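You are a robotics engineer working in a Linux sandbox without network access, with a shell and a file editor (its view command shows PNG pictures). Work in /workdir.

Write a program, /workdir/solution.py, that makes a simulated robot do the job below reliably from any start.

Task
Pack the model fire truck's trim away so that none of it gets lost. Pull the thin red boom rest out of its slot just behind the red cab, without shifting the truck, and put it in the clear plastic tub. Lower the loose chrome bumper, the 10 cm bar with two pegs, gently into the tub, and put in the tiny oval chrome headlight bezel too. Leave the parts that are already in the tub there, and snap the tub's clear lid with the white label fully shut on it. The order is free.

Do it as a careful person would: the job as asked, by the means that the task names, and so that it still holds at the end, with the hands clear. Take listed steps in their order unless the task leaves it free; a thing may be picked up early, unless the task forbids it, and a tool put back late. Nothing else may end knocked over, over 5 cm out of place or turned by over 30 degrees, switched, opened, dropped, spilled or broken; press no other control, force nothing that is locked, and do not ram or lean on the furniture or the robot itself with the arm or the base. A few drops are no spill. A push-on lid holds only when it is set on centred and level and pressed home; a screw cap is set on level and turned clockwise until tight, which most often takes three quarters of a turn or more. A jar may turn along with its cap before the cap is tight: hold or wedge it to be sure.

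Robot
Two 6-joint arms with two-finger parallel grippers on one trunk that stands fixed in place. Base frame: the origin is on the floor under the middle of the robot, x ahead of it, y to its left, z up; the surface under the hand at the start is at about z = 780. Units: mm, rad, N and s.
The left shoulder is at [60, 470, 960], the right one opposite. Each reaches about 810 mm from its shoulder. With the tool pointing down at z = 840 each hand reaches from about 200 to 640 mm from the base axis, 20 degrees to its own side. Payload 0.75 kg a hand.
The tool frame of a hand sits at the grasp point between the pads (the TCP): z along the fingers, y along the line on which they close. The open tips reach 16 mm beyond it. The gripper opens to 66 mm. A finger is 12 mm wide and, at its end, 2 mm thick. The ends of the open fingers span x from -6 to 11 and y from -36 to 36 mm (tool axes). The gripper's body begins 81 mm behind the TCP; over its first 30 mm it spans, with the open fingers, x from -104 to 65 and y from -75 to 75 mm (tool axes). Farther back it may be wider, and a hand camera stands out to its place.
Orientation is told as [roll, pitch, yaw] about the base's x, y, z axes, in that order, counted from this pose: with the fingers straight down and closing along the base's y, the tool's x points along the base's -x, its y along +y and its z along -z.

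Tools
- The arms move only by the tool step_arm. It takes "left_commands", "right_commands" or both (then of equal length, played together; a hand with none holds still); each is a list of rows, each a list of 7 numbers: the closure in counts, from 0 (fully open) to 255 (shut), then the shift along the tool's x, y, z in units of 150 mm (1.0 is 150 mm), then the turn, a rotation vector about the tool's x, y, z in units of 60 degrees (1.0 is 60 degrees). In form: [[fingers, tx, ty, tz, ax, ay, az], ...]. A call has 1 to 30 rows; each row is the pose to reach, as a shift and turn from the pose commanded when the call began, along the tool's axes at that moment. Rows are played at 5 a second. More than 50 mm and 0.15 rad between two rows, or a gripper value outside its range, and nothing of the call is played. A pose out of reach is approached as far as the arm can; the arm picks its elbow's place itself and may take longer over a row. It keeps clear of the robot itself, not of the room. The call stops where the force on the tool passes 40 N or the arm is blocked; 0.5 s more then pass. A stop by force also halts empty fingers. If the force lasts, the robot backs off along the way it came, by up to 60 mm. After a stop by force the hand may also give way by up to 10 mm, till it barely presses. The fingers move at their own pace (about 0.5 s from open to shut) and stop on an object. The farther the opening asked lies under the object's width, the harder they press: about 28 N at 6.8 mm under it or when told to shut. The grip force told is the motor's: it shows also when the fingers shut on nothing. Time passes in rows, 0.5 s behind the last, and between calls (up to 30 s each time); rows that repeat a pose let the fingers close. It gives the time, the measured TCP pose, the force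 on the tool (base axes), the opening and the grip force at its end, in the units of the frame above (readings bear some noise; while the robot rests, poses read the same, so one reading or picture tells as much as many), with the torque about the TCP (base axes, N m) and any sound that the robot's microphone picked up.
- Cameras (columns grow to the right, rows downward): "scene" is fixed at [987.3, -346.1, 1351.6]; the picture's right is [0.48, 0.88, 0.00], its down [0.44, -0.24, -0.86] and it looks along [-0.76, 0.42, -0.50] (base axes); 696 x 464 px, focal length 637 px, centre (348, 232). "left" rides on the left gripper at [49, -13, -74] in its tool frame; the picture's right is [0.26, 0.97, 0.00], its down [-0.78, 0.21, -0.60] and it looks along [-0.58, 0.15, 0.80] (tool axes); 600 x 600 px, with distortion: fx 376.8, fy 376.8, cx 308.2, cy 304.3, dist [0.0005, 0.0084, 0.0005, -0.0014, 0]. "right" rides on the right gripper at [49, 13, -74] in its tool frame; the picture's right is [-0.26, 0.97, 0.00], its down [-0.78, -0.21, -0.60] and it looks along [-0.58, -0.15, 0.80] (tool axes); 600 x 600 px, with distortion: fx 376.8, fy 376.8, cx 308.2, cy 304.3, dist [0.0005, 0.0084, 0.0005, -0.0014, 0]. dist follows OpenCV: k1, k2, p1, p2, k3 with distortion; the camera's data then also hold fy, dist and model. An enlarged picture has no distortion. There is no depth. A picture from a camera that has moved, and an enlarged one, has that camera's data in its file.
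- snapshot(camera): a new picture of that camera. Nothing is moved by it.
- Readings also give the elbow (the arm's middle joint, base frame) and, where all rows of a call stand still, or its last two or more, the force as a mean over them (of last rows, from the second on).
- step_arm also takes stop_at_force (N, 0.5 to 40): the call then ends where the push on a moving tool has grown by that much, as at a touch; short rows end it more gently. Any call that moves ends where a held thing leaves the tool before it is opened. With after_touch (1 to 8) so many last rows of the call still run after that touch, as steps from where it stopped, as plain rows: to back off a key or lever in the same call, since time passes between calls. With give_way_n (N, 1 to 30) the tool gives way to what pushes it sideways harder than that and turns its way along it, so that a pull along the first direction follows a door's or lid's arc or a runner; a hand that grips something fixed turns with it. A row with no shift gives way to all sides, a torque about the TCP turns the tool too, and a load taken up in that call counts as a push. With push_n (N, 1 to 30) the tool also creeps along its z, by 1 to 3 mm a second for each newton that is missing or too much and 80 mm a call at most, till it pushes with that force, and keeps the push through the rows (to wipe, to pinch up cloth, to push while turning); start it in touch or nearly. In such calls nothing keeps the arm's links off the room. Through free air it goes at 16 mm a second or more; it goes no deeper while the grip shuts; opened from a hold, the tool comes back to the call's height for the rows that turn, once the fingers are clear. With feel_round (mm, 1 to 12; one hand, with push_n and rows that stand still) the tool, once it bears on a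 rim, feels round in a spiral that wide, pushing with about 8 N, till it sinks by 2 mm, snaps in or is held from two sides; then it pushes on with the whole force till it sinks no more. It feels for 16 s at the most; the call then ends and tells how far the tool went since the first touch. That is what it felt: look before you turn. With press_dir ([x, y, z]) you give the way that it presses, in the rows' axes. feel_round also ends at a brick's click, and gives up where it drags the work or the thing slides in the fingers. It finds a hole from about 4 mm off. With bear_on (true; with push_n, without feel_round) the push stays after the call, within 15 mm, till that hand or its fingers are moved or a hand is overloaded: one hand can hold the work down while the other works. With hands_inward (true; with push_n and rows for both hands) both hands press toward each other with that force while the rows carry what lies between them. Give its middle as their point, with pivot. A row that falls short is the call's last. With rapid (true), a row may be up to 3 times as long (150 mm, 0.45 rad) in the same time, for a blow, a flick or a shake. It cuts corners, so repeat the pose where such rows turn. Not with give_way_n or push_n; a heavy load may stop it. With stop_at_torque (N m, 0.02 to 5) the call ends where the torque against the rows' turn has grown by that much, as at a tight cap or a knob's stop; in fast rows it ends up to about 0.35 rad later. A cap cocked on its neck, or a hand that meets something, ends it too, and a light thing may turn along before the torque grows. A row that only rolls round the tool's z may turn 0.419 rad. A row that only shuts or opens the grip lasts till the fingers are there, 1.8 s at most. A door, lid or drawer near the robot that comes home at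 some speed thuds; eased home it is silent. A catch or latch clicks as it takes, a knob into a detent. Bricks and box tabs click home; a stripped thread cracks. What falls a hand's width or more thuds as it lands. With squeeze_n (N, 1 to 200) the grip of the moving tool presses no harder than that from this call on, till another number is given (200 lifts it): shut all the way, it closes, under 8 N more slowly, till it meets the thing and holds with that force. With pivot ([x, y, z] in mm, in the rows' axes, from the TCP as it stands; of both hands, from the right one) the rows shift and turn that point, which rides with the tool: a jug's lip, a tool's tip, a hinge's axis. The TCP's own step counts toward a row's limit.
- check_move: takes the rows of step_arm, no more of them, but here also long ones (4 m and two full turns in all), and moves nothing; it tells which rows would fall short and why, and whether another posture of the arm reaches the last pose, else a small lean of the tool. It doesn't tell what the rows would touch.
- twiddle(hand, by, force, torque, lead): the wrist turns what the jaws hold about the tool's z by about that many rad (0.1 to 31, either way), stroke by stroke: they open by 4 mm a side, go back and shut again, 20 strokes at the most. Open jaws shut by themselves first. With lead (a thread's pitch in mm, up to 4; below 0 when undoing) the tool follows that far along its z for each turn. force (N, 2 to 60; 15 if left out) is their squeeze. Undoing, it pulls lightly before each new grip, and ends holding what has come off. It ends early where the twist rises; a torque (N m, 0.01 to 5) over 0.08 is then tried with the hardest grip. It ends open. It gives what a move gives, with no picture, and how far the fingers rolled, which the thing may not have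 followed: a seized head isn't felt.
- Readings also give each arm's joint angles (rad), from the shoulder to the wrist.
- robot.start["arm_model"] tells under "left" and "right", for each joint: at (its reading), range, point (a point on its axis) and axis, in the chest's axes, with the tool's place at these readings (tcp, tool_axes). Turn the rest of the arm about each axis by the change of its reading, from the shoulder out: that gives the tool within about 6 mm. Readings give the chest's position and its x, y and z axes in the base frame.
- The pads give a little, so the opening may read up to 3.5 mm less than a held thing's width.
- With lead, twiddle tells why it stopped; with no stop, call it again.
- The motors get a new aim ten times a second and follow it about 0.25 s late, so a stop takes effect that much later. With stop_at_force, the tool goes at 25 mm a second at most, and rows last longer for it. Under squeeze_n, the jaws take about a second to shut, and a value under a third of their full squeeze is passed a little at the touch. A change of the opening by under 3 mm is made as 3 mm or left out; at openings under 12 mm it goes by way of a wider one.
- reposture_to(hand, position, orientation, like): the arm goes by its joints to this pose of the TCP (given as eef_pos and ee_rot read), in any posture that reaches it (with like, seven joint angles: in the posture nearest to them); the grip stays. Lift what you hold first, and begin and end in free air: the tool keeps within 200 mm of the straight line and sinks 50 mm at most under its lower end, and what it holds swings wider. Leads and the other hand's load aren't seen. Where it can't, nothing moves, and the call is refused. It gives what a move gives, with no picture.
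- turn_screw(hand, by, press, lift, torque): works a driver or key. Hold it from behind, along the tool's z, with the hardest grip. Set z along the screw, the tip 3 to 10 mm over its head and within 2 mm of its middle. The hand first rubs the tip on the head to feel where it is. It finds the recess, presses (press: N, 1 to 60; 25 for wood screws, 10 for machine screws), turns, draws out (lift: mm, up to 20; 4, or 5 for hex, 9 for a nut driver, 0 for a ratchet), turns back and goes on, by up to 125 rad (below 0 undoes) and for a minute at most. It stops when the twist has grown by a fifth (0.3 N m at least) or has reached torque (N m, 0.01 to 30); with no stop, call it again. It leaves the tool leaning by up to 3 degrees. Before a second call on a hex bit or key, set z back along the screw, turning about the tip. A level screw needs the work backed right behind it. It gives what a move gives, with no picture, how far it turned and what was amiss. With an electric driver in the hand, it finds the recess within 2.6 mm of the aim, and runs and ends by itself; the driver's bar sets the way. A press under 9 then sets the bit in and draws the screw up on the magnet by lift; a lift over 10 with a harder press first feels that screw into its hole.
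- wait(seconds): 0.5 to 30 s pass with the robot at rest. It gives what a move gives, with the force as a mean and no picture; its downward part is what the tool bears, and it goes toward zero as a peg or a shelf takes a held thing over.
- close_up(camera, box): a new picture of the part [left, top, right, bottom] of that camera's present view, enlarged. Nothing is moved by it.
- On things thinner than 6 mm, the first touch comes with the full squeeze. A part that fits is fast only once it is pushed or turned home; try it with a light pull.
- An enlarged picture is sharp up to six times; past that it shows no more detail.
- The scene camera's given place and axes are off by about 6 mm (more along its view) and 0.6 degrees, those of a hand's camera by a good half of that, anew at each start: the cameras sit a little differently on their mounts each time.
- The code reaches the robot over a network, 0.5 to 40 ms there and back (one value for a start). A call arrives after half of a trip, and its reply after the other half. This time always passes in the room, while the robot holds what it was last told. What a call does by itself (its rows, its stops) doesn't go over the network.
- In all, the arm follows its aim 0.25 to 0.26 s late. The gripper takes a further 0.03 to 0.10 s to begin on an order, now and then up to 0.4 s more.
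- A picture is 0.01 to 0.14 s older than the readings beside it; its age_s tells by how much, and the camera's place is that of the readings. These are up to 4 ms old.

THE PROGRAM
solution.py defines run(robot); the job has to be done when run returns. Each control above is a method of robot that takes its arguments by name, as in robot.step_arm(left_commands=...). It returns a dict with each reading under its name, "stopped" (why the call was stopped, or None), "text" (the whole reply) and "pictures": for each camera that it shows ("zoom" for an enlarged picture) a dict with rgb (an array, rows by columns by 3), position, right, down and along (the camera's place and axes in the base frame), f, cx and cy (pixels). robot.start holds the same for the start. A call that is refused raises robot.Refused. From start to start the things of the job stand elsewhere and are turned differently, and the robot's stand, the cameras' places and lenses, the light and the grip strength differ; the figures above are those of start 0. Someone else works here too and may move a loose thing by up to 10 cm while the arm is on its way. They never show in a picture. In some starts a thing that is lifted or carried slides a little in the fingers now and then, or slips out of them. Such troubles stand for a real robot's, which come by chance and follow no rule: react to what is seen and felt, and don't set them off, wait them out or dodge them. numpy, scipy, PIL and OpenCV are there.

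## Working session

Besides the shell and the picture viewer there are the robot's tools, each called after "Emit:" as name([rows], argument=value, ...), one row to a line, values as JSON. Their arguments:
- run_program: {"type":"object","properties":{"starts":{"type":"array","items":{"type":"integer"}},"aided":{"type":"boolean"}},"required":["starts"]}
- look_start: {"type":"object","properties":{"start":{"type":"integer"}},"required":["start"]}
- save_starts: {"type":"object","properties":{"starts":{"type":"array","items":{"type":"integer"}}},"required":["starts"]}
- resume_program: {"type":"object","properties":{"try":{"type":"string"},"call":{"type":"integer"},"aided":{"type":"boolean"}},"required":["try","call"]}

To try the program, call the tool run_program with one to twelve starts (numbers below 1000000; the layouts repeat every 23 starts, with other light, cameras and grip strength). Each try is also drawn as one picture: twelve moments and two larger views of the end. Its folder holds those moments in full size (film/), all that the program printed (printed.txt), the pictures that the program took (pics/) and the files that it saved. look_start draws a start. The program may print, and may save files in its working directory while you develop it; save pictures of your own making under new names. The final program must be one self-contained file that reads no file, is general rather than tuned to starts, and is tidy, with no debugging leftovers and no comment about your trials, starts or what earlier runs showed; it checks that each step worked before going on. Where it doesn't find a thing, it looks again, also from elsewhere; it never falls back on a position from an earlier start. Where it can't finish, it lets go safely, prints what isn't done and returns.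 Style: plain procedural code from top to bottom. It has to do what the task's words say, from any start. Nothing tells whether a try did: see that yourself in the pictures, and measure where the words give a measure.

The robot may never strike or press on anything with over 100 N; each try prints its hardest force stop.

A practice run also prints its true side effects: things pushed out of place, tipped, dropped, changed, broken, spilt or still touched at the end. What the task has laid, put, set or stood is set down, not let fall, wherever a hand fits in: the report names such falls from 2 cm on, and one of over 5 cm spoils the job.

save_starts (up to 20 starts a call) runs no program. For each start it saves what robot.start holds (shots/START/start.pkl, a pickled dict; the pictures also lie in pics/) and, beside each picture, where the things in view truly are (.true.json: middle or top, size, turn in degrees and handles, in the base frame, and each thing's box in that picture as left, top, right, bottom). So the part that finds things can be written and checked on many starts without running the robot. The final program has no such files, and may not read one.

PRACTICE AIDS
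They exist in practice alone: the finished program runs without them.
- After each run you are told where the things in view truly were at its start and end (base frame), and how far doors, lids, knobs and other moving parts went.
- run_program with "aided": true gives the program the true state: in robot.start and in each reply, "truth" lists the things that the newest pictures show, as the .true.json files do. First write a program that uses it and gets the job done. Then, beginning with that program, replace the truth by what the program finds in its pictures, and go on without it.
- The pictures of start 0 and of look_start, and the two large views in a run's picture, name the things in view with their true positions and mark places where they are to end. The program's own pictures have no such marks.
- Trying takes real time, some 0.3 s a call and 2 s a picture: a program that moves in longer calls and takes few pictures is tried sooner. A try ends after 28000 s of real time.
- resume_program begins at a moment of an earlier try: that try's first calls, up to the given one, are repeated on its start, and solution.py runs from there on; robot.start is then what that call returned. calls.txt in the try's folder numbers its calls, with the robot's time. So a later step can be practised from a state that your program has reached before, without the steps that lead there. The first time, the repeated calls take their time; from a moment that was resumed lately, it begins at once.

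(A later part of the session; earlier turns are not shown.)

```bash
cd /workdir; cat src/10_geom.py src/20_view.py src/25_hand.py src/30_rim.py
```

```text
"""Packs the fire truck's bumper, boom rest and headlight bezel into the tub and snaps its lid shut.

The hands' cameras first learn how far the joints read off. Each part is then found by its shape, gripped
after a last look, set down on a free spot of the tub's floor and seen to lie there. One hand sets the
lid on while the other watches; it is centred, pressed till it snaps, and seen to lie level.
"""
from itertools import product
from types import SimpleNamespace

import cv2
import numpy as np
from scipy import fft, ndimage
from scipy.optimize import least_squares
from scipy.spatial.transform import Rotation

# ---------------------------------------------------------------- geometry
# Lengths are in mm and angles in rad. A pose is a 4 x 4 matrix in the base frame.

DEG = np.pi / 180
UP = np.array([0.0, 0.0, 1.0])
TABLE = 780.0
CRUISING = 930.0                # height of the TCP at which the hand clears all that is on the table
NEAREST = 250.0                 # least x at which a hand keeps well clear of the trunk
TOOL_DOWN = np.diag([-1.0, 1.0, -1.0])
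TIP = 16.0                      # fingertips beyond the TCP
PADS = np.array([3.0, 0.0, TIP])  # middle of the fingertips in the tool frame
FULL_OPENING = 66.0
SHOULDER = {"left": np.array([60.0, 470.0, 960.0]), "right": np.array([60.0, -470.0, 960.0])}
OTHER = {"left": "right", "right": "left"}
UPPER_ARM, FOREARM, HAND_LENGTH, ELBOW_OFFSET = 305.8, 299.9, 199.6, 0.1962


def rot_x(a):
    c, s = np.cos(a), np.sin(a)
    return np.array([[1, 0, 0], [0, c, -s], [0, s, c]])


def rot_y(a):
    c, s = np.cos(a), np.sin(a)
    return np.array([[c, 0, s], [0, 1, 0], [-s, 0, c]])


def rot_z(a):
    c, s = np.cos(a), np.sin(a)
    return np.array([[c, -s, 0], [s, c, 0], [0, 0, 1]])


def rot_of(vector):
    return cv2.Rodrigues(np.asarray(vector, float))[0]


def vector_of(rotation):
    axis = (rotation - rotation.T)[(2, 0, 1), (1, 2, 0)] / 2
    sine = np.linalg.norm(axis)
    return axis * np.arctan2(sine, (np.trace(rotation) - 1) / 2) / max(sine, 1e-12)


def unit(v):
    return v / np.linalg.norm(v, axis=-1, keepdims=True)


def wrap(a, period=2 * np.pi):
    return (a + period / 2) % period - period / 2


def pose(rotation, position):
    result = np.eye(4)
    result[:3, :3], result[:3, 3] = rotation, position
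    return result


def flat_pose(x, y, yaw, z=TABLE):
    return pose(rot_z(yaw), (x, y, z))


def inverse(frame):
    return pose(frame[:3, :3].T, -frame[:3, :3].T @ frame[:3, 3])


def apply(frame, points):
    return np.asarray(points, float) @ frame[:3, :3].T + frame[:3, 3]


def shifted(frame, shift):
    return pose(frame[:3, :3], frame[:3, 3] + shift)


def nudged(frame, change):
    """The pose turned about its own origin by change[:3] and shifted by change[3:] (base axes)."""
    return pose(rot_of(change[:3]) @ frame[:3, :3], frame[:3, 3] + change[3:6])


def difference(a, b):
    """The change that nudges pose b into pose a."""
    return np.r_[vector_of(a[:3, :3] @ b[:3, :3].T), a[:3, 3] - b[:3, 3]]


def yaw_of(frame):
    return np.arctan2(frame[1, 0], frame[0, 0])


def tilt_of(frame):
    return np.arccos(np.clip(frame[2, 2], -1, 1))


def forward_kinematics(hand, q):
    waist = rot_z(q[0])
    forearm = waist @ rot_y(q[1] + q[2])
    tool = forearm @ rot_z(q[3]) @ rot_y(q[4]) @ rot_z(q[5])
    elbow = SHOULDER[hand] + (waist @ rot_y(q[1] + ELBOW_OFFSET))[:, 2] * UPPER_ARM
    return pose(tool, elbow + forearm[:, 2] * FOREARM + tool[:, 2] * HAND_LENGTH)


def wrist_of(hand, tool):
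    """The wrist's place as seen from the shoulder."""
    return tool[:3, 3] - tool[:3, 2] * HAND_LENGTH - SHOULDER[hand]


def inverse_kinematics(hand, tool):
    wrist = wrist_of(hand, tool)
    span = min(np.linalg.norm(wrist), UPPER_ARM + FOREARM - 0.3)
    lean = np.arctan2(np.hypot(wrist[0], wrist[1]), wrist[2])
    above = np.arccos(np.clip((UPPER_ARM ** 2 + span ** 2 - FOREARM ** 2) / (2 * UPPER_ARM * span), -1, 1))
    below = np.arccos(np.clip((FOREARM ** 2 + span ** 2 - UPPER_ARM ** 2) / (2 * FOREARM * span), -1, 1))
    waist, shoulder = np.arctan2(wrist[1], wrist[0]), lean - above - ELBOW_OFFSET
    rest = (rot_z(waist) @ rot_y(lean + below)).T @ tool[:3, :3]
    return np.array([waist, shoulder, lean + below - shoulder, np.arctan2(rest[1, 2], rest[0, 2]),
                     np.arccos(np.clip(rest[2, 2], -1, 1)), np.arctan2(rest[2, 1], -rest[2, 0])])


def true_tool(arm, q):
    """Where the tool is at these joint readings; arm.errors holds the joints' offsets and the shoulder's shift."""
    return shifted(forward_kinematics(arm.hand, q + arm.errors[:6]), arm.errors[6:])


def joints_for(arm, tool):
    return inverse_kinematics(arm.hand, shifted(tool, -arm.errors[6:])) - arm.errors[:6]


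def span_of(arm, q):
    """How far the wrist reads from the shoulder. Toward 590, the joints' friction alone reads as a 40 N push."""
    return np.linalg.norm(wrist_of(arm.hand, forward_kinematics(arm.hand, q)))


def reachable(arm, tool, span=588.0):
    """Whether the arm reaches this pose with room to spare in every joint."""
    q = joints_for(arm, tool)
    return bool(250 < np.linalg.norm(wrist_of(arm.hand, tool)) < 602 and span_of(arm, q) < span and q[1] < 1.15
                and abs(q[3]) < 1.9 and 0.3 < q[4] < 2.08 and abs(q[5]) < 2.85)


def drawn_in(arm, tool):
    """The pose, brought level toward the shoulder as far as it takes to keep the elbow well bent."""
    for _ in range(3):
        excess = max(span_of(arm, joints_for(arm, tool)) - 578, 0)
        tool = shifted(tool, -excess * unit(wrist_of(arm.hand, tool) * (1, 1, 0)))
    return tool


# ---------------------------------------------------------------- pictures

def nominal_mount(hand):
    """The hand camera's pose in the tool frame, as drawn."""
    side = 1 if hand == "right" else -1
    axes = np.array([[-0.2559 * side, 0.9667, 0.0], [-0.7758, -0.2055 * side, -0.5966],
                     [-0.5769, -0.1521 * side, 0.8026]])
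    return pose(Rotation.from_matrix(axes.T).as_matrix(), (48.6, 12.95 * side, -74.5))


def plain_view(picture):
    """A picture with its lens and the camera's place as told."""
    axes = Rotation.from_matrix(np.array([picture["right"], picture["down"], picture["along"]]).T)
    dist = picture.get("dist")
    return SimpleNamespace(rgb=np.ascontiguousarray(picture["rgb"]), shade=np.array(picture["rgb"], np.float32),
                           focal=np.array([picture["f"], picture.get("fy") or picture["f"]]),
                           centre=np.array([picture["cx"], picture["cy"]]),
                           dist=np.zeros(5) if dist is None else np.asarray(dist, float),
                           camera=pose(axes.as_matrix(), picture["position"]))


def view_of(arm, picture):
    """A hand's picture, with the joint readings behind it and the fingers' opening."""
    view = plain_view(picture)
    view.arm, view.opening, view.shade = arm, arm.opening, None
    view.q = inverse_kinematics(arm.hand, view.camera @ inverse(nominal_mount(arm.hand)))
    return renewed(view)


def renewed(view):
    """The view with its camera's place worked out from what is now known of the arm."""
    view.camera = true_tool(view.arm, view.q) @ view.arm.mount
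    return view


def to_pixels(view, points):
    """Pixels of points given in the camera's own frame."""
    depth = np.maximum(points[..., 2], 1.0)
    x, y = np.clip(points[..., 0] / depth, -1.5, 1.5), np.clip(points[..., 1] / depth, -1.5, 1.5)
    k1, k2, p1, p2, k3 = view.dist
    r2 = x * x + y * y
    gain = 1 + r2 * (k1 + r2 * (k2 + r2 * k3))
    bent = np.stack([x * gain + 2 * p1 * x * y + p2 * (r2 + 2 * x * x),
                     y * gain + p1 * (r2 + 2 * y * y) + 2 * p2 * x * y], -1)
    return bent * view.focal + view.centre


def project(view, points):
    return to_pixels(view, apply(inverse(view.camera), points))


def sample(image, pixels):
    """The image's values at these pixels (an array of rows by columns by 2); NaN outside it."""
    return cv2.remap(image, pixels.astype(np.float32), None, cv2.INTER_LINEAR,
                     borderMode=cv2.BORDER_CONSTANT, borderValue=(np.nan,) * 4)


def clear_of_fingers(view):
    """The picture as floats, with NaN where the hand's own fingers are."""
    if view.shade is None:
        hidden = np.zeros(view.rgb.shape[:2], np.uint8)
        for side in (1, -1):
            for piece in (FINGER_HULL[:8], FINGER_HULL[4:]):
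                corners = (piece + (0, view.opening / 2, 0)) * (1, side, 1)
                pixels = to_pixels(view, apply(inverse(view.arm.mount), corners))
                cv2.fillConvexPoly(hidden, cv2.convexHull(pixels.astype(np.int32)), 1)
        hidden = cv2.dilate(hidden, np.ones((7, 7), np.uint8)) > 0
        view.shade = np.where(hidden[..., None], np.nan, view.rgb).astype(np.float32)
    return view.shade


def plan_grid(frame, half, step):
    """A grid of points in a frame's x-y plane: columns run along its x, rows along its y."""
    x, y = np.meshgrid(np.arange(-half[0], half[0] + step / 2, step), np.arange(-half[1], half[1] + step / 2, step))
    return apply(frame, np.stack([x, y, np.zeros_like(x)], -1))


def plan_picture(view, grid):
    """What the picture shows at the grid's points, smoothed so that a coarse grid misses no line."""
    step = np.linalg.norm(grid[0, 1] - grid[0, 0])
    nearest = np.linalg.norm(grid[::8, ::8] - view.camera[:3, 3], axis=-1).min()
    blur = 0.4 * step * view.focal[0] / nearest
    image = clear_of_fingers(view)
    return sample(cv2.GaussianBlur(image, (0, 0), blur) if blur > 0.6 else image, project(view, grid))


def across_line(view, frame, points, tangents):
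    """Pixels of a line's points (given in frame) and the unit normals to the line's picture."""
    to_camera = inverse(view.camera) @ frame
    pixels = to_pixels(view, apply(to_camera, points))
    along = unit(to_pixels(view, apply(to_camera, points + 0.1 * tangents)) - pixels + 1e-12)
    return pixels, along[:, ::-1] * (1, -1)


def find_across(image, pixels, normals, reach, order, width=1.0):
    """Seeks a rising edge (order 1) or a bright line (order 2) along each normal.

    Gives the pixels found and their strengths, 0 where there is none within reach."""
    margin = int(8 * width + 4)
    offsets = np.arange(-round(2 * reach) - margin, round(2 * reach) + margin + 1) / 2
    lines = pixels[:, None] + offsets[:, None] * normals[:, None]
    along = (normals[:, ::-1] * (1, -1))[:, None]
    profile = np.mean([sample(image, lines + k * along) for k in (-2, -1, 0, 1, 2)], 0)
    seen = np.isfinite(profile[:, margin // 2:-(margin // 2)]).all(1)
    profile = np.nan_to_num(profile - np.nan_to_num(profile[:, [len(offsets) // 2]]))
    response = ndimage.gaussian_filter1d(profile, 2 * width, axis=1, order=order)[:, margin:-margin]
    response *= (2 * width) ** order * (1 if order == 1 else -1)
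    best = response.argmax(1)
    inner = np.clip(best, 1, response.shape[1] - 2)
    before, peak, after = (response[np.arange(len(best)), inner + k] for k in (-1, 0, 1))
    fine = np.clip(0.5 * (before - after) / np.minimum(before - 2 * peak + after, -1e-9), -1, 1)
    found = pixels + (offsets[margin + inner] + fine / 2)[:, None] * normals
    return found, np.where(seen & (best == inner), np.maximum(peak, 0), 0.0), seen


def settle_pose(frame, misfit, prior, scale, rounds=4):
    """Robust Gauss-Newton fit of a pose; gives the pose and the misfit's information matrix."""
    steps = np.diag([1e-4] * 3 + [1e-2] * 3)
    for _ in range(rounds):
        errors, pulls = misfit(frame), prior(frame)
        trials = [nudged(frame, step) for step in steps]
        slopes = np.stack([misfit(t) - errors for t in trials], 1) / steps.diagonal()
        springs = np.stack([prior(t) - pulls for t in trials], 1) / steps.diagonal()
        weights = 1 / (scale ** 2 + errors ** 2) / 4
        information = slopes.T @ (slopes * weights[:, None])
        frame = nudged(frame, -np.linalg.solve(information + springs.T @ springs,
                                               slopes.T @ (weights * errors) + springs.T @ pulls))
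    return frame, information


# ---------------------------------------------------------------- where the hand truly is

# Corners that enclose a finger, from its tip back to its root (tool frame, y from its inner face).
FINGER_HULL = np.array([(x, y, z) for z, xs, thick in ((16.4, (-2.2, 8.2), 1.8), (-30, (-12.5, 19.5), 17.5),
                                                       (-55, (-24, 29), 27)) for x in xs for y in (0, thick)], float)

BODY = np.array([(x, y, z) for x in np.linspace(-104, 65, 8) for y in np.linspace(-75, 75, 7) for z in (-81, -111)])


def hand_points(opening):
    """Points on the outside of the fingers and of the gripper's body (tool frame)."""
    tip, middle, root = FINGER_HULL.reshape(3, 4, 3)
    rings = ([tip + share * (middle - tip) for share in np.linspace(0, 1, 13)]
             + [middle + share * (root - middle) for share in (0.25, 0.5, 0.75, 1.0)])
    finger = np.vstack(rings) + (0, opening / 2, 0)
    return np.vstack([finger, finger * (1, -1, 1), BODY])


def finger_edges(hand, opening):
    """Points and tangents of the fingers' outline as the hand's camera sees it (tool frame)."""
    points, tangents = [], []
    for side, far_x, top in ((1, -5.8, (16.4, 13.6)), (-1, -9.2, (16.6, 12.3))):
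        side *= 1 if hand == "right" else -1
        outer, inner, far = (8.0, 1.6, 16.2), (8.0, 0, 16.2), (-2.0, 0, 16.2)
        for start, end, count in (((*top, -20), outer, 14), (inner, far, 6), (far, (far_x, 0, -20), 14)):
            start, end = ((np.array(p) + (0, opening / 2, 0)) * (1, side, 1) for p in (start, end))
            points.append(start + np.linspace(0.15, 0.85, count)[:, None] * (end - start))
            tangents.append(np.tile(-side * unit(end - start), (count, 1)))
    return np.vstack(points), np.vstack(tangents)


def calibrate_mount(view):
    """Finds how the camera sits on the hand from the open fingers' outline. Tells whether it did."""
    arm = view.arm
    image = np.minimum(view.rgb.max(2), 150).astype(np.float32) / 100
    points, tangents = finger_edges(arm.hand, view.opening)
    nominal = nominal_mount(arm.hand)
    mount, spread = nominal, np.array([0.3 * DEG] * 3 + [3.0] * 3)
    for reach in (34, 20, 10, 5, 3):
        pixels, normals = across_line(view, view.camera @ inverse(mount), points, tangents)
        found, strength, _ = find_across(image, pixels, normals, reach, 1)
        good = strength > 0.08

        def misfit(trial):
            return ((to_pixels(view, apply(inverse(trial), points)) - found) * normals).sum(1)[good]

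        mount, _ = settle_pose(mount, misfit, lambda trial: difference(trial, nominal) / spread, reach / 6)
    if np.sum(np.abs(misfit(mount)) < 1.0) < 0.75 * len(points):
        return False
    arm.mount = mount
    view.camera, view.shade = true_tool(arm, view.q) @ mount, None
    return True


# ---------------------------------------------------------------- the clear tub and its lid
# Both show as pale lines on the wood: rounded rectangles of (half length, half width,
# corner radius, height). Their frames lie in their undersides, with x along the length.

TUB_RIM, TUB_FLOOR = (91.0, 63.1, 49.2, 49.2), (81.9, 54.0, 40.2, 1.0)
LID_PANEL, LID_CREST = (85.1, 57.2, 43.4, 1.0), (88.1, 60.2, 46.5, 7.0)
LABEL = np.array([(-48.9, -43.3), (-45.3, -45.0), (-41.8, -45.1), (-15.1, -40.7), (17.3, -38.3), (25.3, -38.2),
                  (51.5, -40.0), (56.1, -39.7), (59.8, -38.0), (62.0, -35.7), (63.3, -32.7), (63.7, -30.3),
                  (61.7, 11.0), (61.0, 15.4), (59.5, 17.7), (57.9, 19.2), (55.7, 20.2), (53.0, 20.5),
                  (-34.0, 16.5), (-37.2, 16.0), (-40.5, 13.7), (-42.3, 9.7), (-47.7, -18.2), (-52.2, -33.0),
                  (-52.5, -37.0), (-51.5, -40.4)])
HALF_TURN = flat_pose(0, 0, np.pi, 0)


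def along_polygon(corners, height, count=160):
    """Evenly spread points on a closed polygon, and their tangents."""
    ring = np.vstack([corners, corners[:1]])
    gone = np.r_[0, np.cumsum(np.linalg.norm(np.diff(ring, axis=0), axis=1))]
    at = np.arange(count) * gone[-1] / count
    before, points, after = (np.c_[np.interp((at + k) % gone[-1], gone, ring[:, 0]),
                                   np.interp((at + k) % gone[-1], gone, ring[:, 1]), np.full(count, height)]
                             for k in (-1, 0, 1))
    return points, unit(after - before)


def outline(shape, count=160):
    """Evenly spread points on a rounded rectangle, anticlockwise, and their tangents."""
    length, width, radius, height = shape
    turn = (np.arange(4)[:, None] + np.linspace(0, 1, 40)).ravel() * np.pi / 2
    corners = np.repeat([(1, 1), (-1, 1), (-1, -1), (1, -1)], 40, 0) * (length - radius, width - radius)
    return along_polygon(corners + radius * np.c_[np.cos(turn), np.sin(turn)], height, count)


def depth_inside(shape, points):
    """How far points (in the shape's frame) lie inside a rounded rectangle; below 0 outside."""
    beyond = np.abs(points[..., :2]) - (shape[0] - shape[2], shape[1] - shape[2])
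    return shape[2] - np.linalg.norm(np.maximum(beyond, 0), axis=-1) - np.minimum(beyond.max(-1), 0)


def paleness(image):
    return np.log(image[..., 2] + 20)


def ring_candidates(view, shape, centre, half, count=3):
    """Flat poses at which a ring of this shape best follows the picture's pale lines."""
    grid = plan_grid(flat_pose(*centre[:2], 0, centre[2] + shape[3]), half, 1.0)
    pale = paleness(plan_picture(view, grid))
    xx, yy, xy = (ndimage.gaussian_filter(pale, 1.3, order=o, truncate=3.5) for o in ((0, 2), (2, 0), (1, 1)))
    lines = np.nan_to_num((xx - yy) + 2j * xy) * (np.nan_to_num(xx + yy) < 0)
    lines /= np.hypot(np.abs(lines), 0.02)
    lines = (cv2.GaussianBlur(lines.real, (0, 0), 2.2) + 1j * cv2.GaussianBlur(lines.imag, (0, 0), 2.2))[::2, ::2]
    size = [fft.next_fast_len(n + 52) for n in lines.shape]
    spectrum = fft.fft2(lines.astype(np.complex64), size)
    points, tangents = outline(shape, 240)
    best, best_yaw = np.full(lines.shape, -np.inf), np.zeros(lines.shape)
    for yaw in np.arange(0, 180, 7.5) * DEG:
        heading = np.exp(2j * (np.arctan2(tangents[:, 1], tangents[:, 0]) + yaw))
        for scale in (0.95, 1.0, 1.05):
            cells = np.round(points @ rot_z(yaw).T * scale / 2).astype(int)
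            stencil = np.zeros(size, np.complex64)
            np.add.at(stencil, (cells[:, 1], cells[:, 0]), heading)
            score = fft.ifft2(spectrum * np.conj(fft.fft2(stencil))).real[:lines.shape[0], :lines.shape[1]]
            best_yaw[score > best] = yaw
            best = np.maximum(best, score)
    found = []
    for _ in range(count):
        row, column = np.unravel_index(best.argmax(), best.shape)
        found.append(flat_pose(*grid[2 * row, 2 * column, :2], best_yaw[row, column], centre[2]))
        best[max(row - 5, 0):row + 6, max(column - 5, 0):column + 6] = -np.inf
    return found


def pale_line(shape):
    return (*outline(shape), 2, 0.012)


def fit_lines(view, guess, stages, slack):
    """Fits a pose to the picture's lines, from wide searches to narrow ones.

    A stage is (lines, reach in mm), and a line is (points, tangents, order, least strength).
    slack is how far the pose may be from the guess (tilt, turn, sideways, height). Gives the
    pose, the share of each last line that the picture bears out, and the share in view."""
    pale = paleness(clear_of_fingers(view))
    spread = np.array([slack[0], slack[0], slack[1], slack[2], slack[2], slack[3]])
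    frame = guess
    for lines, reach in stages:
        per_mm = view.focal[0] / np.linalg.norm(frame[:3, 3] - view.camera[:3, 3])
        width, reach = max(0.9, 0.5 * per_mm), max(1.5, reach * per_mm)
        points, targets, normals, counts = [], [], [], []
        for ring, tangents, order, least in lines:
            pixels, across = across_line(view, frame, ring, tangents)
            found, strength, seen = find_across(pale, pixels, across, reach, order, width)
            good = strength > least
            points.append(ring[good]), targets.append(found[good]), normals.append(across[good])
            counts.append((good.sum(), seen.sum()))
        points, targets, normals = np.vstack(points), np.vstack(targets), np.vstack(normals)
        if len(points) < 25:
            return SimpleNamespace(pose=guess, support=np.zeros(len(stages[-1][0])), in_view=0.0, information=None)

        def misfit(trial):
            return ((project(view, apply(trial, points)) - targets) * normals).sum(1)

        frame, information = settle_pose(frame, misfit, lambda trial: difference(trial, guess) / spread,
                                         max(0.3, reach / 5))
    close = np.split(np.abs(misfit(frame)) < 0.5 * width + 0.1, np.cumsum([c[0] for c in counts])[:-1])
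    return SimpleNamespace(pose=frame, information=information, in_view=np.mean([c[1] for c in counts]) / 160,
                           support=np.array([c.sum() / max(n[1], 40) for c, n in zip(close, counts)]))


LOOSE = (3 * DEG, 10 * DEG, 15.0, 12.0)
ANYHOW = (20 * DEG, 10 * DEG, 15.0, 20.0)
LYING = (0.4 * DEG, 10 * DEG, 15.0, 1.0)
FIXED = (0.2 * DEG, 0.2 * DEG, 0.3, 0.3)


def fit_tub(view, guess, slack=LOOSE, reach=8.0):
    rim = [pale_line(TUB_RIM)]
    both = rim + [pale_line(TUB_FLOOR)]
    stages = [(rim, reach), (rim, reach / 2), (rim, 2.0), (both, 3.0), (both, 1.5), (both, 1.0)]
    return fit_lines(view, guess, stages, slack)


def fit_lid(view, guess, slack=LOOSE, reach=10.0):
    label = [(*along_polygon(LABEL, 1.0), 1, 0.04)]
    both = label + [pale_line(LID_PANEL)]
    stages = [(label, reach), (label, reach / 2), (label, 2.5), (label, 1.5), (both, 2.0), (both, 1.3), (both, 1.0)]
    return fit_lines(view, guess, stages, slack)
```

```bash
cd /workdir; cat src/40_move.py src/50_calib.py
```

```text
# ---------------------------------------------------------------- moving

# Friction makes each joint trail its aim by this much, against the way it last went.
FRICTION = np.array([2.0, 19.0, 7.0, 1.2, 3.5, 3.5]) * 1e-3
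STIFFNESS = np.array([43.0, 265.0, 227.0, 10.4, 37.0, 10.4]) * 1e3     # N mm per rad
RUN_UP = 34.0
SMALL_TURN = np.array([0.7, 1.5, 2.5, 2.0, 2.0, 3.0]) * 1e-3


def new_arm(robot, hand):
    arm = SimpleNamespace(robot=robot, hand=hand, mount=nominal_mount(hand), mount_known=False,
                          errors=np.zeros(9), way=np.zeros(6), grip=0.0, load=None, snaps=0)
    take_readings(arm, robot.start)
    arm.aim = forward_kinematics(hand, arm.q)
    return arm


def take_readings(arm, reply):
    turn = Rotation.from_euler("xyz", reply[arm.hand + "_ee_rot"]).as_matrix()
    arm.q = inverse_kinematics(arm.hand, pose(turn @ TOOL_DOWN, reply[arm.hand + "_eef_pos"]))
    arm.opening = float(reply[arm.hand + "_grip_width"])


def tool_now(arm):
    return true_tool(arm, arm.q)


def aim_for(arm, q, way):
    """The aim that holds the joints at q when each has come this way (-1 to 1)."""
    sag = np.array([0.0, 3 - 17 * np.sin(q[1] + ELBOW_OFFSET), 0.0, 0.0, 0.0, 0.0]) * 1e-3
    return forward_kinematics(arm.hand, q + sag + way * FRICTION)


def play(arm, aims):
    """Sends the arm's aim through these poses in one call. Gives the reason for a stop, if any."""
    rows = []
    for aim in aims:
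        step = inverse(arm.aim) @ aim
        rows.append([arm.grip, *(step[:3, 3] / 150).tolist(), *(vector_of(step[:3, :3]) / (60 * DEG)).tolist()])
    reply = arm.robot.step_arm(**{arm.hand + "_commands": rows})
    take_readings(arm, reply)
    arm.snaps += any(line.startswith("heard") and "snap" in line for line in reply["text"].splitlines())
    arm.aim = aims[-1]
    if reply["stopped"]:
        arm.way = np.zeros(6)
        arm.aim = aim_for(arm, arm.q, arm.way)
    return reply["stopped"]


def joint_path(arm, q, goal, step):
    """Joint readings from q along a straight line of the TCP; the wrist rolls the way its range allows."""
    start, last = true_tool(arm, q), joints_for(arm, goal)
    shift = goal[:3, 3] - start[:3, 3]
    count = int(np.ceil(max(np.linalg.norm(shift) / step, np.abs(last - q).max() / (step / 250), 1)))
    path = []
    for share in np.arange(1, count + 1) / count:
        pointing = unit((1 - share) * start[:3, 2] + share * goal[:3, 2])
        across = unit(np.cross((1, 0, 0) if abs(pointing[0]) < 0.8 else (0, 1, 0), pointing))
        between = pose(np.c_[np.cross(across, pointing), across, pointing], start[:3, 3] + share * shift)
        path.append(np.r_[joints_for(arm, between)[:5], q[5] + share * (last[5] - q[5])])
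    return path


def follow(arm, path, step, rest):
    """Takes the joints through these readings, leading each by its friction. Gives the reason for a stop, if any."""
    aims = [arm.aim]
    for turn, q in zip(np.diff([arm.q, *path], axis=0), path):
        arm.way = np.clip(arm.way + turn / SMALL_TURN, -1, 1)
        last = aims[-1]
        change = difference(aim_for(arm, q, arm.way), last)
        pieces = int(max(np.linalg.norm(change[:3]) / 0.14, np.linalg.norm(change[3:]) / min(47, step + 5))) + 1
        aims += [nudged(last, change * k / pieces) for k in range(1, pieces + 1)]
    aims = aims[1:] + aims[-1:] * rest
    for first in range(0, len(aims), 21):
        stopped = play(arm, aims[first:first + 21])
        if stopped:
            return stopped
    return None


def move(arm, *goals, step=35.0, rest=1, free=True):
    """Moves the TCP straight through true poses at `step` mm a row. Gives the reason for a stop, if any.

    A stretched arm that its own friction has stopped goes on. After a move that ends in free air,
    the readings tell anew where the arm's aim lies."""
    path, last_run = [arm.q], np.zeros(6)
    for goal in goals:
        path += joint_path(arm, path[-1], goal, step)
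    for turn in np.diff(path, axis=0):
        last_run = np.where(last_run * turn > 0, last_run, 0) + turn
    for _ in range(4):
        stopped = follow(arm, path[1:], step, rest)
        if not (stopped and "force" in stopped and span_of(arm, arm.q) > 580):
            break
        path = path[np.linalg.norm(np.array(path[:-1]) - arm.q, axis=1).argmin():]
    if free and not stopped:
        lead = inverse_kinematics(arm.hand, arm.aim) - inverse_kinematics(arm.hand, aim_for(arm, arm.q, 0))
        arm.way = np.where(np.abs(last_run) > 4 * SMALL_TURN, arm.way, np.clip(lead / FRICTION, -1, 1))
        arm.aim = aim_for(arm, arm.q, arm.way)
    return stopped


def outward_and_down(arm, goal):
    """A way in on which waist, shoulder and elbow all keep turning, so that none of them sticks."""
    return rot_z(bearing(arm, goal[:3, 3])) @ unit(np.array([0.62, 0.16, -0.77]))


def fingers_off(arm, goal):
    return apply(goal, PADS) - apply(tool_now(arm), PADS)


def nudge(arm, shift, step=5.0, rest=2):
    """Shifts the aim as it stands, which keeps the lag of a move that goes on the same way."""
    count = int(np.linalg.norm(shift) / step) + 1
    return play(arm, [shifted(arm.aim, shift * min(k / count, 1)) for k in range(1, count + rest + 1)])


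def arrive(arm, goal, way=None, within=1.2, tries=3, short=0.0):
    """Brings the fingertips to a pose in ever shorter steps. Tells whether they came near enough.

    A surface may hold them up by `short` mm."""
    way = outward_and_down(arm, goal) if way is None else way
    for _ in range(tries):
        if (move(arm, shifted(goal, -RUN_UP * way), step=25) or move(arm, shifted(goal, -20 * way), step=5, rest=2)
                or any(nudge(arm, share * fingers_off(arm, goal)) for share in (0.45, 0.55, 1.0))):
            return False
        off = fingers_off(arm, goal)
        miss = np.linalg.norm(off + np.clip(-off[2], 0, short) * UP)
        if miss < within:
            break
    return bool(miss < within + 1.5)


def bear_down(arm, q, force, rows=4):
    """Leans the fingertips straight down on what they touch at q, by loading each joint for that force alone."""
    def height(joints):
        return apply(forward_kinematics(arm.hand, joints), PADS)[2]

    levers = np.array([height(q + turn) - height(q) for turn in 1e-4 * np.eye(6)]) / 1e-4
    turns = -force * levers / STIFFNESS
    arm.way = np.clip(turns / (4 * SMALL_TURN), -1, 1)
    start = arm.aim
    change = difference(aim_for(arm, q + turns, arm.way), start)
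    return play(arm, [nudged(start, change * min(k / rows, 1)) for k in range(1, rows + 3)])


def set_fingers(arm, opening, rows=4):
    arm.grip = float(np.clip(255 * (1 - opening / FULL_OPENING), 0, 255))
    play(arm, [arm.aim] * rows)


def travel(arm, goal, height=CRUISING, step=35.0):
    """Goes to a pose by way of this height, unless it is close by. Gives the reason for a stop, if any."""
    now = tool_now(arm)
    far = np.linalg.norm(goal[:2, 3] - now[:2, 3]) > 25 or np.linalg.norm(difference(goal, now)[:3]) > 25 * DEG
    over = [drawn_in(arm, shifted(end, (height - end[2, 3]) * UP))
            for end in (now, goal) if far and end[2, 3] < height - 5]
    return move(arm, *over, goal, step=step, rest=2)


def park(arm):
    """Takes the hand out of the other's way; with something in it, no higher than it has to."""
    height = CRUISING - 30 if arm.load else 1020
    travel(arm, pose(TOOL_DOWN, (330, SHOULDER[arm.hand][1], height)), min(height, CRUISING))


def snapshot(arm):
    view = view_of(arm, arm.robot.snapshot(camera=arm.hand)["pictures"][arm.hand])
    if not arm.mount_known and arm.opening > FULL_OPENING - 2:
        arm.mount_known = calibrate_mount(view)
    return view


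def box_round(view, point, half):
    """The part of a picture that shows what lies within `half` mm of a point."""
    shape = np.array(view.rgb.shape[1::-1])
    size = np.clip(half * view.focal[0] / apply(inverse(view.camera), point)[2], 50, 0.47 * shape.min())
    middle = np.clip(project(view, point), size, shape - size)
    return [int(round(edge)) for edge in (*(middle - size), *(middle + size))]


def close_up(view, point, half):
    """An enlarged picture of a point's surroundings, by the same hand at the same place."""
    arm = view.arm
    return view_of(arm, arm.robot.close_up(camera=arm.hand, box=box_round(view, point, half))["pictures"]["zoom"])


def from_afar(robot, point, half):
    """An enlarged picture of a point's surroundings by the fixed camera."""
    part = box_round(plain_view(robot.start["pictures"]["scene"]), point, half)
    return plain_view(robot.close_up(camera="scene", box=part)["pictures"]["zoom"])


def tool_at(tip, yaw, lean=0.0, toward=0.0):
    """The tool pose with the fingertips at `tip`, closing across `yaw`, and pointing `lean` off straight down."""
    rotation = rot_z(toward) @ rot_y(-lean) @ rot_z(yaw - toward) @ TOOL_DOWN
    return pose(rotation, tip - rotation @ PADS)


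def tool_looking_at(arm, target, distance, yaw, slant, pixel=(0.0, -0.3)):
    """The tool pose whose camera sees the target from that far, slanted from straight down.

    The target shows at `pixel` (in focal lengths from the centre), clear of the fingers."""
    sight = arm.mount[:3, :3] @ unit(np.array([*pixel, 1.0]))
    rotation = rot_z(yaw) @ rot_y(np.arctan2(-sight[0], sight[2]) - slant) @ TOOL_DOWN
    return pose(rotation, target - rotation @ (arm.mount[:3, 3] + distance * sight))


def bearing(arm, point):
    return np.arctan2(*(point[:2] - SHOULDER[arm.hand][:2])[::-1])


def viewpoint(arm, target, distance, yaw=0.0, slant=15 * DEG, lowest=CRUISING - TIP):
    """A pose within reach, with the whole hand above `lowest`, that shows the target about as wished; or None."""
    wishes = [(abs(turn) / 40 + abs(lean) / 15 + farther / 40, turn * DEG, lean * DEG, farther)
              for turn in range(-180, 180, 20) for lean in (-10, 0, 10, 20, 30) for farther in (0, 25, 50, 90)]
    for _, turn, lean, farther in sorted(wishes):
        tool = tool_looking_at(arm, target, distance + farther, yaw + turn, slant + lean)
        if (tool[0, 3] > NEAREST and tool[2, 2] < -0.75 and reachable(arm, tool, 580)
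                and apply(tool, hand_points(FULL_OPENING))[:, 2].min() > lowest):
            return tool
    return None


# ---------------------------------------------------------------- finding the tub and the lid

FIT = {"tub": fit_tub, "lid": fit_lid}


def seek_ring(view, name, centre, half=(150, 150), slack=LOOSE):
    """The fit of the tub or the lid round this place and at about its height, or None."""
    guesses = ring_candidates(view, TUB_RIM if name == "tub" else LID_CREST, centre, half)
    if name == "lid":
        guesses += [guess @ HALF_TURN for guess in guesses]
    best = max((FIT[name](view, guess, slack) for guess in guesses), key=lambda fit: fit.support.min())
    if best.support.min() > 0.3:
        best = max(best, FIT[name](view, best.pose, slack, 4.0), key=lambda fit: fit.support.min())
    return best if best.support.min() > 0.5 and best.in_view > 0.4 else None


def levelled(frame, z=TABLE):
    return flat_pose(frame[0, 3], frame[1, 3], yaw_of(frame), z)


# ---------------------------------------------------------------- calibration
# The joints read a few degrees off. The tub and the lid lie level on the table and look the
# same from everywhere, which gives those errors away.

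# For each arm: six joint offsets, the shoulder's shift and the camera's turn about the fingertips.
ERROR_SPREAD = np.r_[np.array([1.0, 1.0, 1.0, 3.0, 2.0, 3.0]) * DEG, 2.0, 2.0, 2.0, [0.35 * DEG] * 3]


def sighting_of(view, name, fit):
    """The tub's or the lid's pose in the tool frame as one picture shows it, and the weight that it deserves."""
    model = np.diag([0.25 * DEG, 0.25 * DEG, 0.15 * DEG, 0.6, 0.6, 0.5]) ** 2
    spread = model + np.linalg.inv(fit.information + 1e-3 * np.eye(6))
    return SimpleNamespace(view=view, hand=view.arm.hand, name=name, support=fit.support.min(),
                           seen=view.arm.mount @ inverse(view.camera) @ fit.pose,
                           weight=np.linalg.cholesky(np.linalg.inv(spread)).T)


def camera_turn(errors):
    turn = rot_of(errors[9:])
    return pose(turn, PADS - turn @ PADS)


def solve_errors(sightings, spells):
    """Fits both arms' errors and one resting place for each spell; spells[i] names that of sighting i."""
    names = sorted(set(spells))

    def errors_in(values):
        return {"left": values[:12] * ERROR_SPREAD, "right": values[12:24] * ERROR_SPREAD}

    def placed(errors):
        turns = {hand: camera_turn(errors[hand]) for hand in errors}
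        return [true_tool(SimpleNamespace(hand=s.hand, errors=errors[s.hand][:9]), s.view.q) @ turns[s.hand] @ s.seen
                for s in sightings]

    def misfit(values):
        places = dict(zip(names, values[24:].reshape(-1, 3)))
        rows = []
        for s, spell, frame in zip(sightings, spells, placed(errors_in(values))):
            x, y, yaw = places[spell]
            turned = (-frame[1, 2], frame[0, 2], wrap(yaw_of(frame) - yaw, np.pi))
            rows.append(s.weight @ np.r_[turned, frame[:3, 3] - (x, y, TABLE)])
        return np.r_[np.ravel(rows), values[:24]]

    firsts = [placed(errors_in(np.zeros(24)))[spells.index(name)] for name in names]
    values = np.r_[np.zeros(24), np.ravel([(f[0, 3], f[1, 3], yaw_of(f)) for f in firsts])]
    for loss, scale in (("soft_l1", 4.0), ("cauchy", 2.5)):
        result = least_squares(misfit, values, loss=loss, f_scale=scale, x_scale="jac", max_nfev=15, ftol=1e-3)
        values = result.x
    return SimpleNamespace(errors=errors_in(values), cost=result.cost,
                           places=[flat_pose(*values[24:].reshape(-1, 3)[names.index(spell)]) for spell in spells],
                           agrees=np.linalg.norm(result.fun[:-24].reshape(-1, 6), axis=1) < 5.0)


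def fit_errors(sightings):
    """The best account of the sightings, allowing that a thing was moved between two of them."""
    best = solve_errors(sightings, [(s.name, 0) for s in sightings])
    for name in ("tub", "lid"):
        own = [i for i, s in enumerate(sightings) if s.name == name]
        if np.sum(~best.agrees[own]) > 1:
            for cut in own[1:]:
                spells = [(s.name, int(s.name == name and i >= cut)) for i, s in enumerate(sightings)]
                other = solve_errors(sightings, spells)
                other.cost += 8.0
                best = min(best, other, key=lambda account: account.cost)
    return best


def settle_errors(world):
    """Gives the arms the errors that their sightings tell, fitting each picture anew with them."""
    for last in (False, True):
        account = fit_errors(world.sightings)
        for hand, arm in world.arms.items():
            arm.errors, arm.mount = account.errors[hand][:9], camera_turn(account.errors[hand]) @ arm.mount
        for i, (s, place) in enumerate(zip(world.sightings, account.places)):
            s.seen = camera_turn(account.errors[s.hand]) @ s.seen
            again = None if last else FIT[s.name](renewed(s.view), place, reach=4.0)
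            if again and again.support.min() > s.support:
                world.sightings[i] = sighting_of(s.view, s.name, again)
            world.places[s.name] = levelled(true_tool(s.view.arm, s.view.q) @ world.sightings[i].seen)
    hands = [s.hand for s, agrees in zip(world.sightings, account.agrees) if agrees]
    return account.agrees.mean() > 0.7 and all(hands.count(hand) >= 4 for hand in world.arms)


def note_rings(world, view, centre, half):
    """Notes the tub and the lid where this picture shows them."""
    for name in FIT:
        fit = seek_ring(view, name, centre, half)
        if fit:
            world.places[name] = levelled(fit.pose)
            if view.arm.mount_known and fit.in_view > 0.6:
                world.sightings.append(sighting_of(view, name, fit))


def make_way(world, arm):
    other = world.arms[OTHER[arm.hand]]
    if abs(tool_now(other)[1, 3] - SHOULDER[other.hand][1]) > 60:
        park(other)


def look_from(world, arm, tool):
    """Clears the other hand away, goes to this pose and takes a picture past the open fingers."""
    make_way(world, arm)
    travel(arm, tool)
    if arm.opening < FULL_OPENING - 2:
        set_fingers(arm, FULL_OPENING)
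    return snapshot(arm)


def survey(world, yaw=0.0, x=370.0):
    """Pictures of the whole table top in front of the robot."""
    views = []
    for hand, side in (("left", 1), ("right", -1)):
        for y in (360, 200, 40):
            target = np.array([x, side * y, TABLE])
            tool = viewpoint(world.arms[hand], target, 340, yaw, 10 * DEG)
            if tool is not None and not world.arms[hand].load:
                views.append(look_from(world, world.arms[hand], tool))
                note_rings(world, views[-1], target, (190, 260))
    world.views = views


def calibrate(world):
    """Looks at the tub and the lid from all round with both hands. Tells whether the arms' errors are known."""
    for first_turn in (0, 30, -30):
        for arm in world.arms.values():
            for turn, slant, distance in ((-110, 10, 240), (-50, 42, 270), (0, 5, 240), (50, 42, 270), (110, 10, 240)):
                nearest = min(world.places, key=lambda name: abs(world.places[name][1, 3] - SHOULDER[arm.hand][1]))
                target = world.places[nearest if slant > 20 or turn == 0 else "tub"][:3, 3]
                yaw = bearing(arm, target) + (first_turn + turn) * DEG
                tool = viewpoint(arm, target + 15 * UP, distance, yaw, slant * DEG)
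                if tool is not None:
                    note_rings(world, look_from(world, arm, tool), target, (210, 260))
        if world.sightings and settle_errors(world):
            return True
    return False
```

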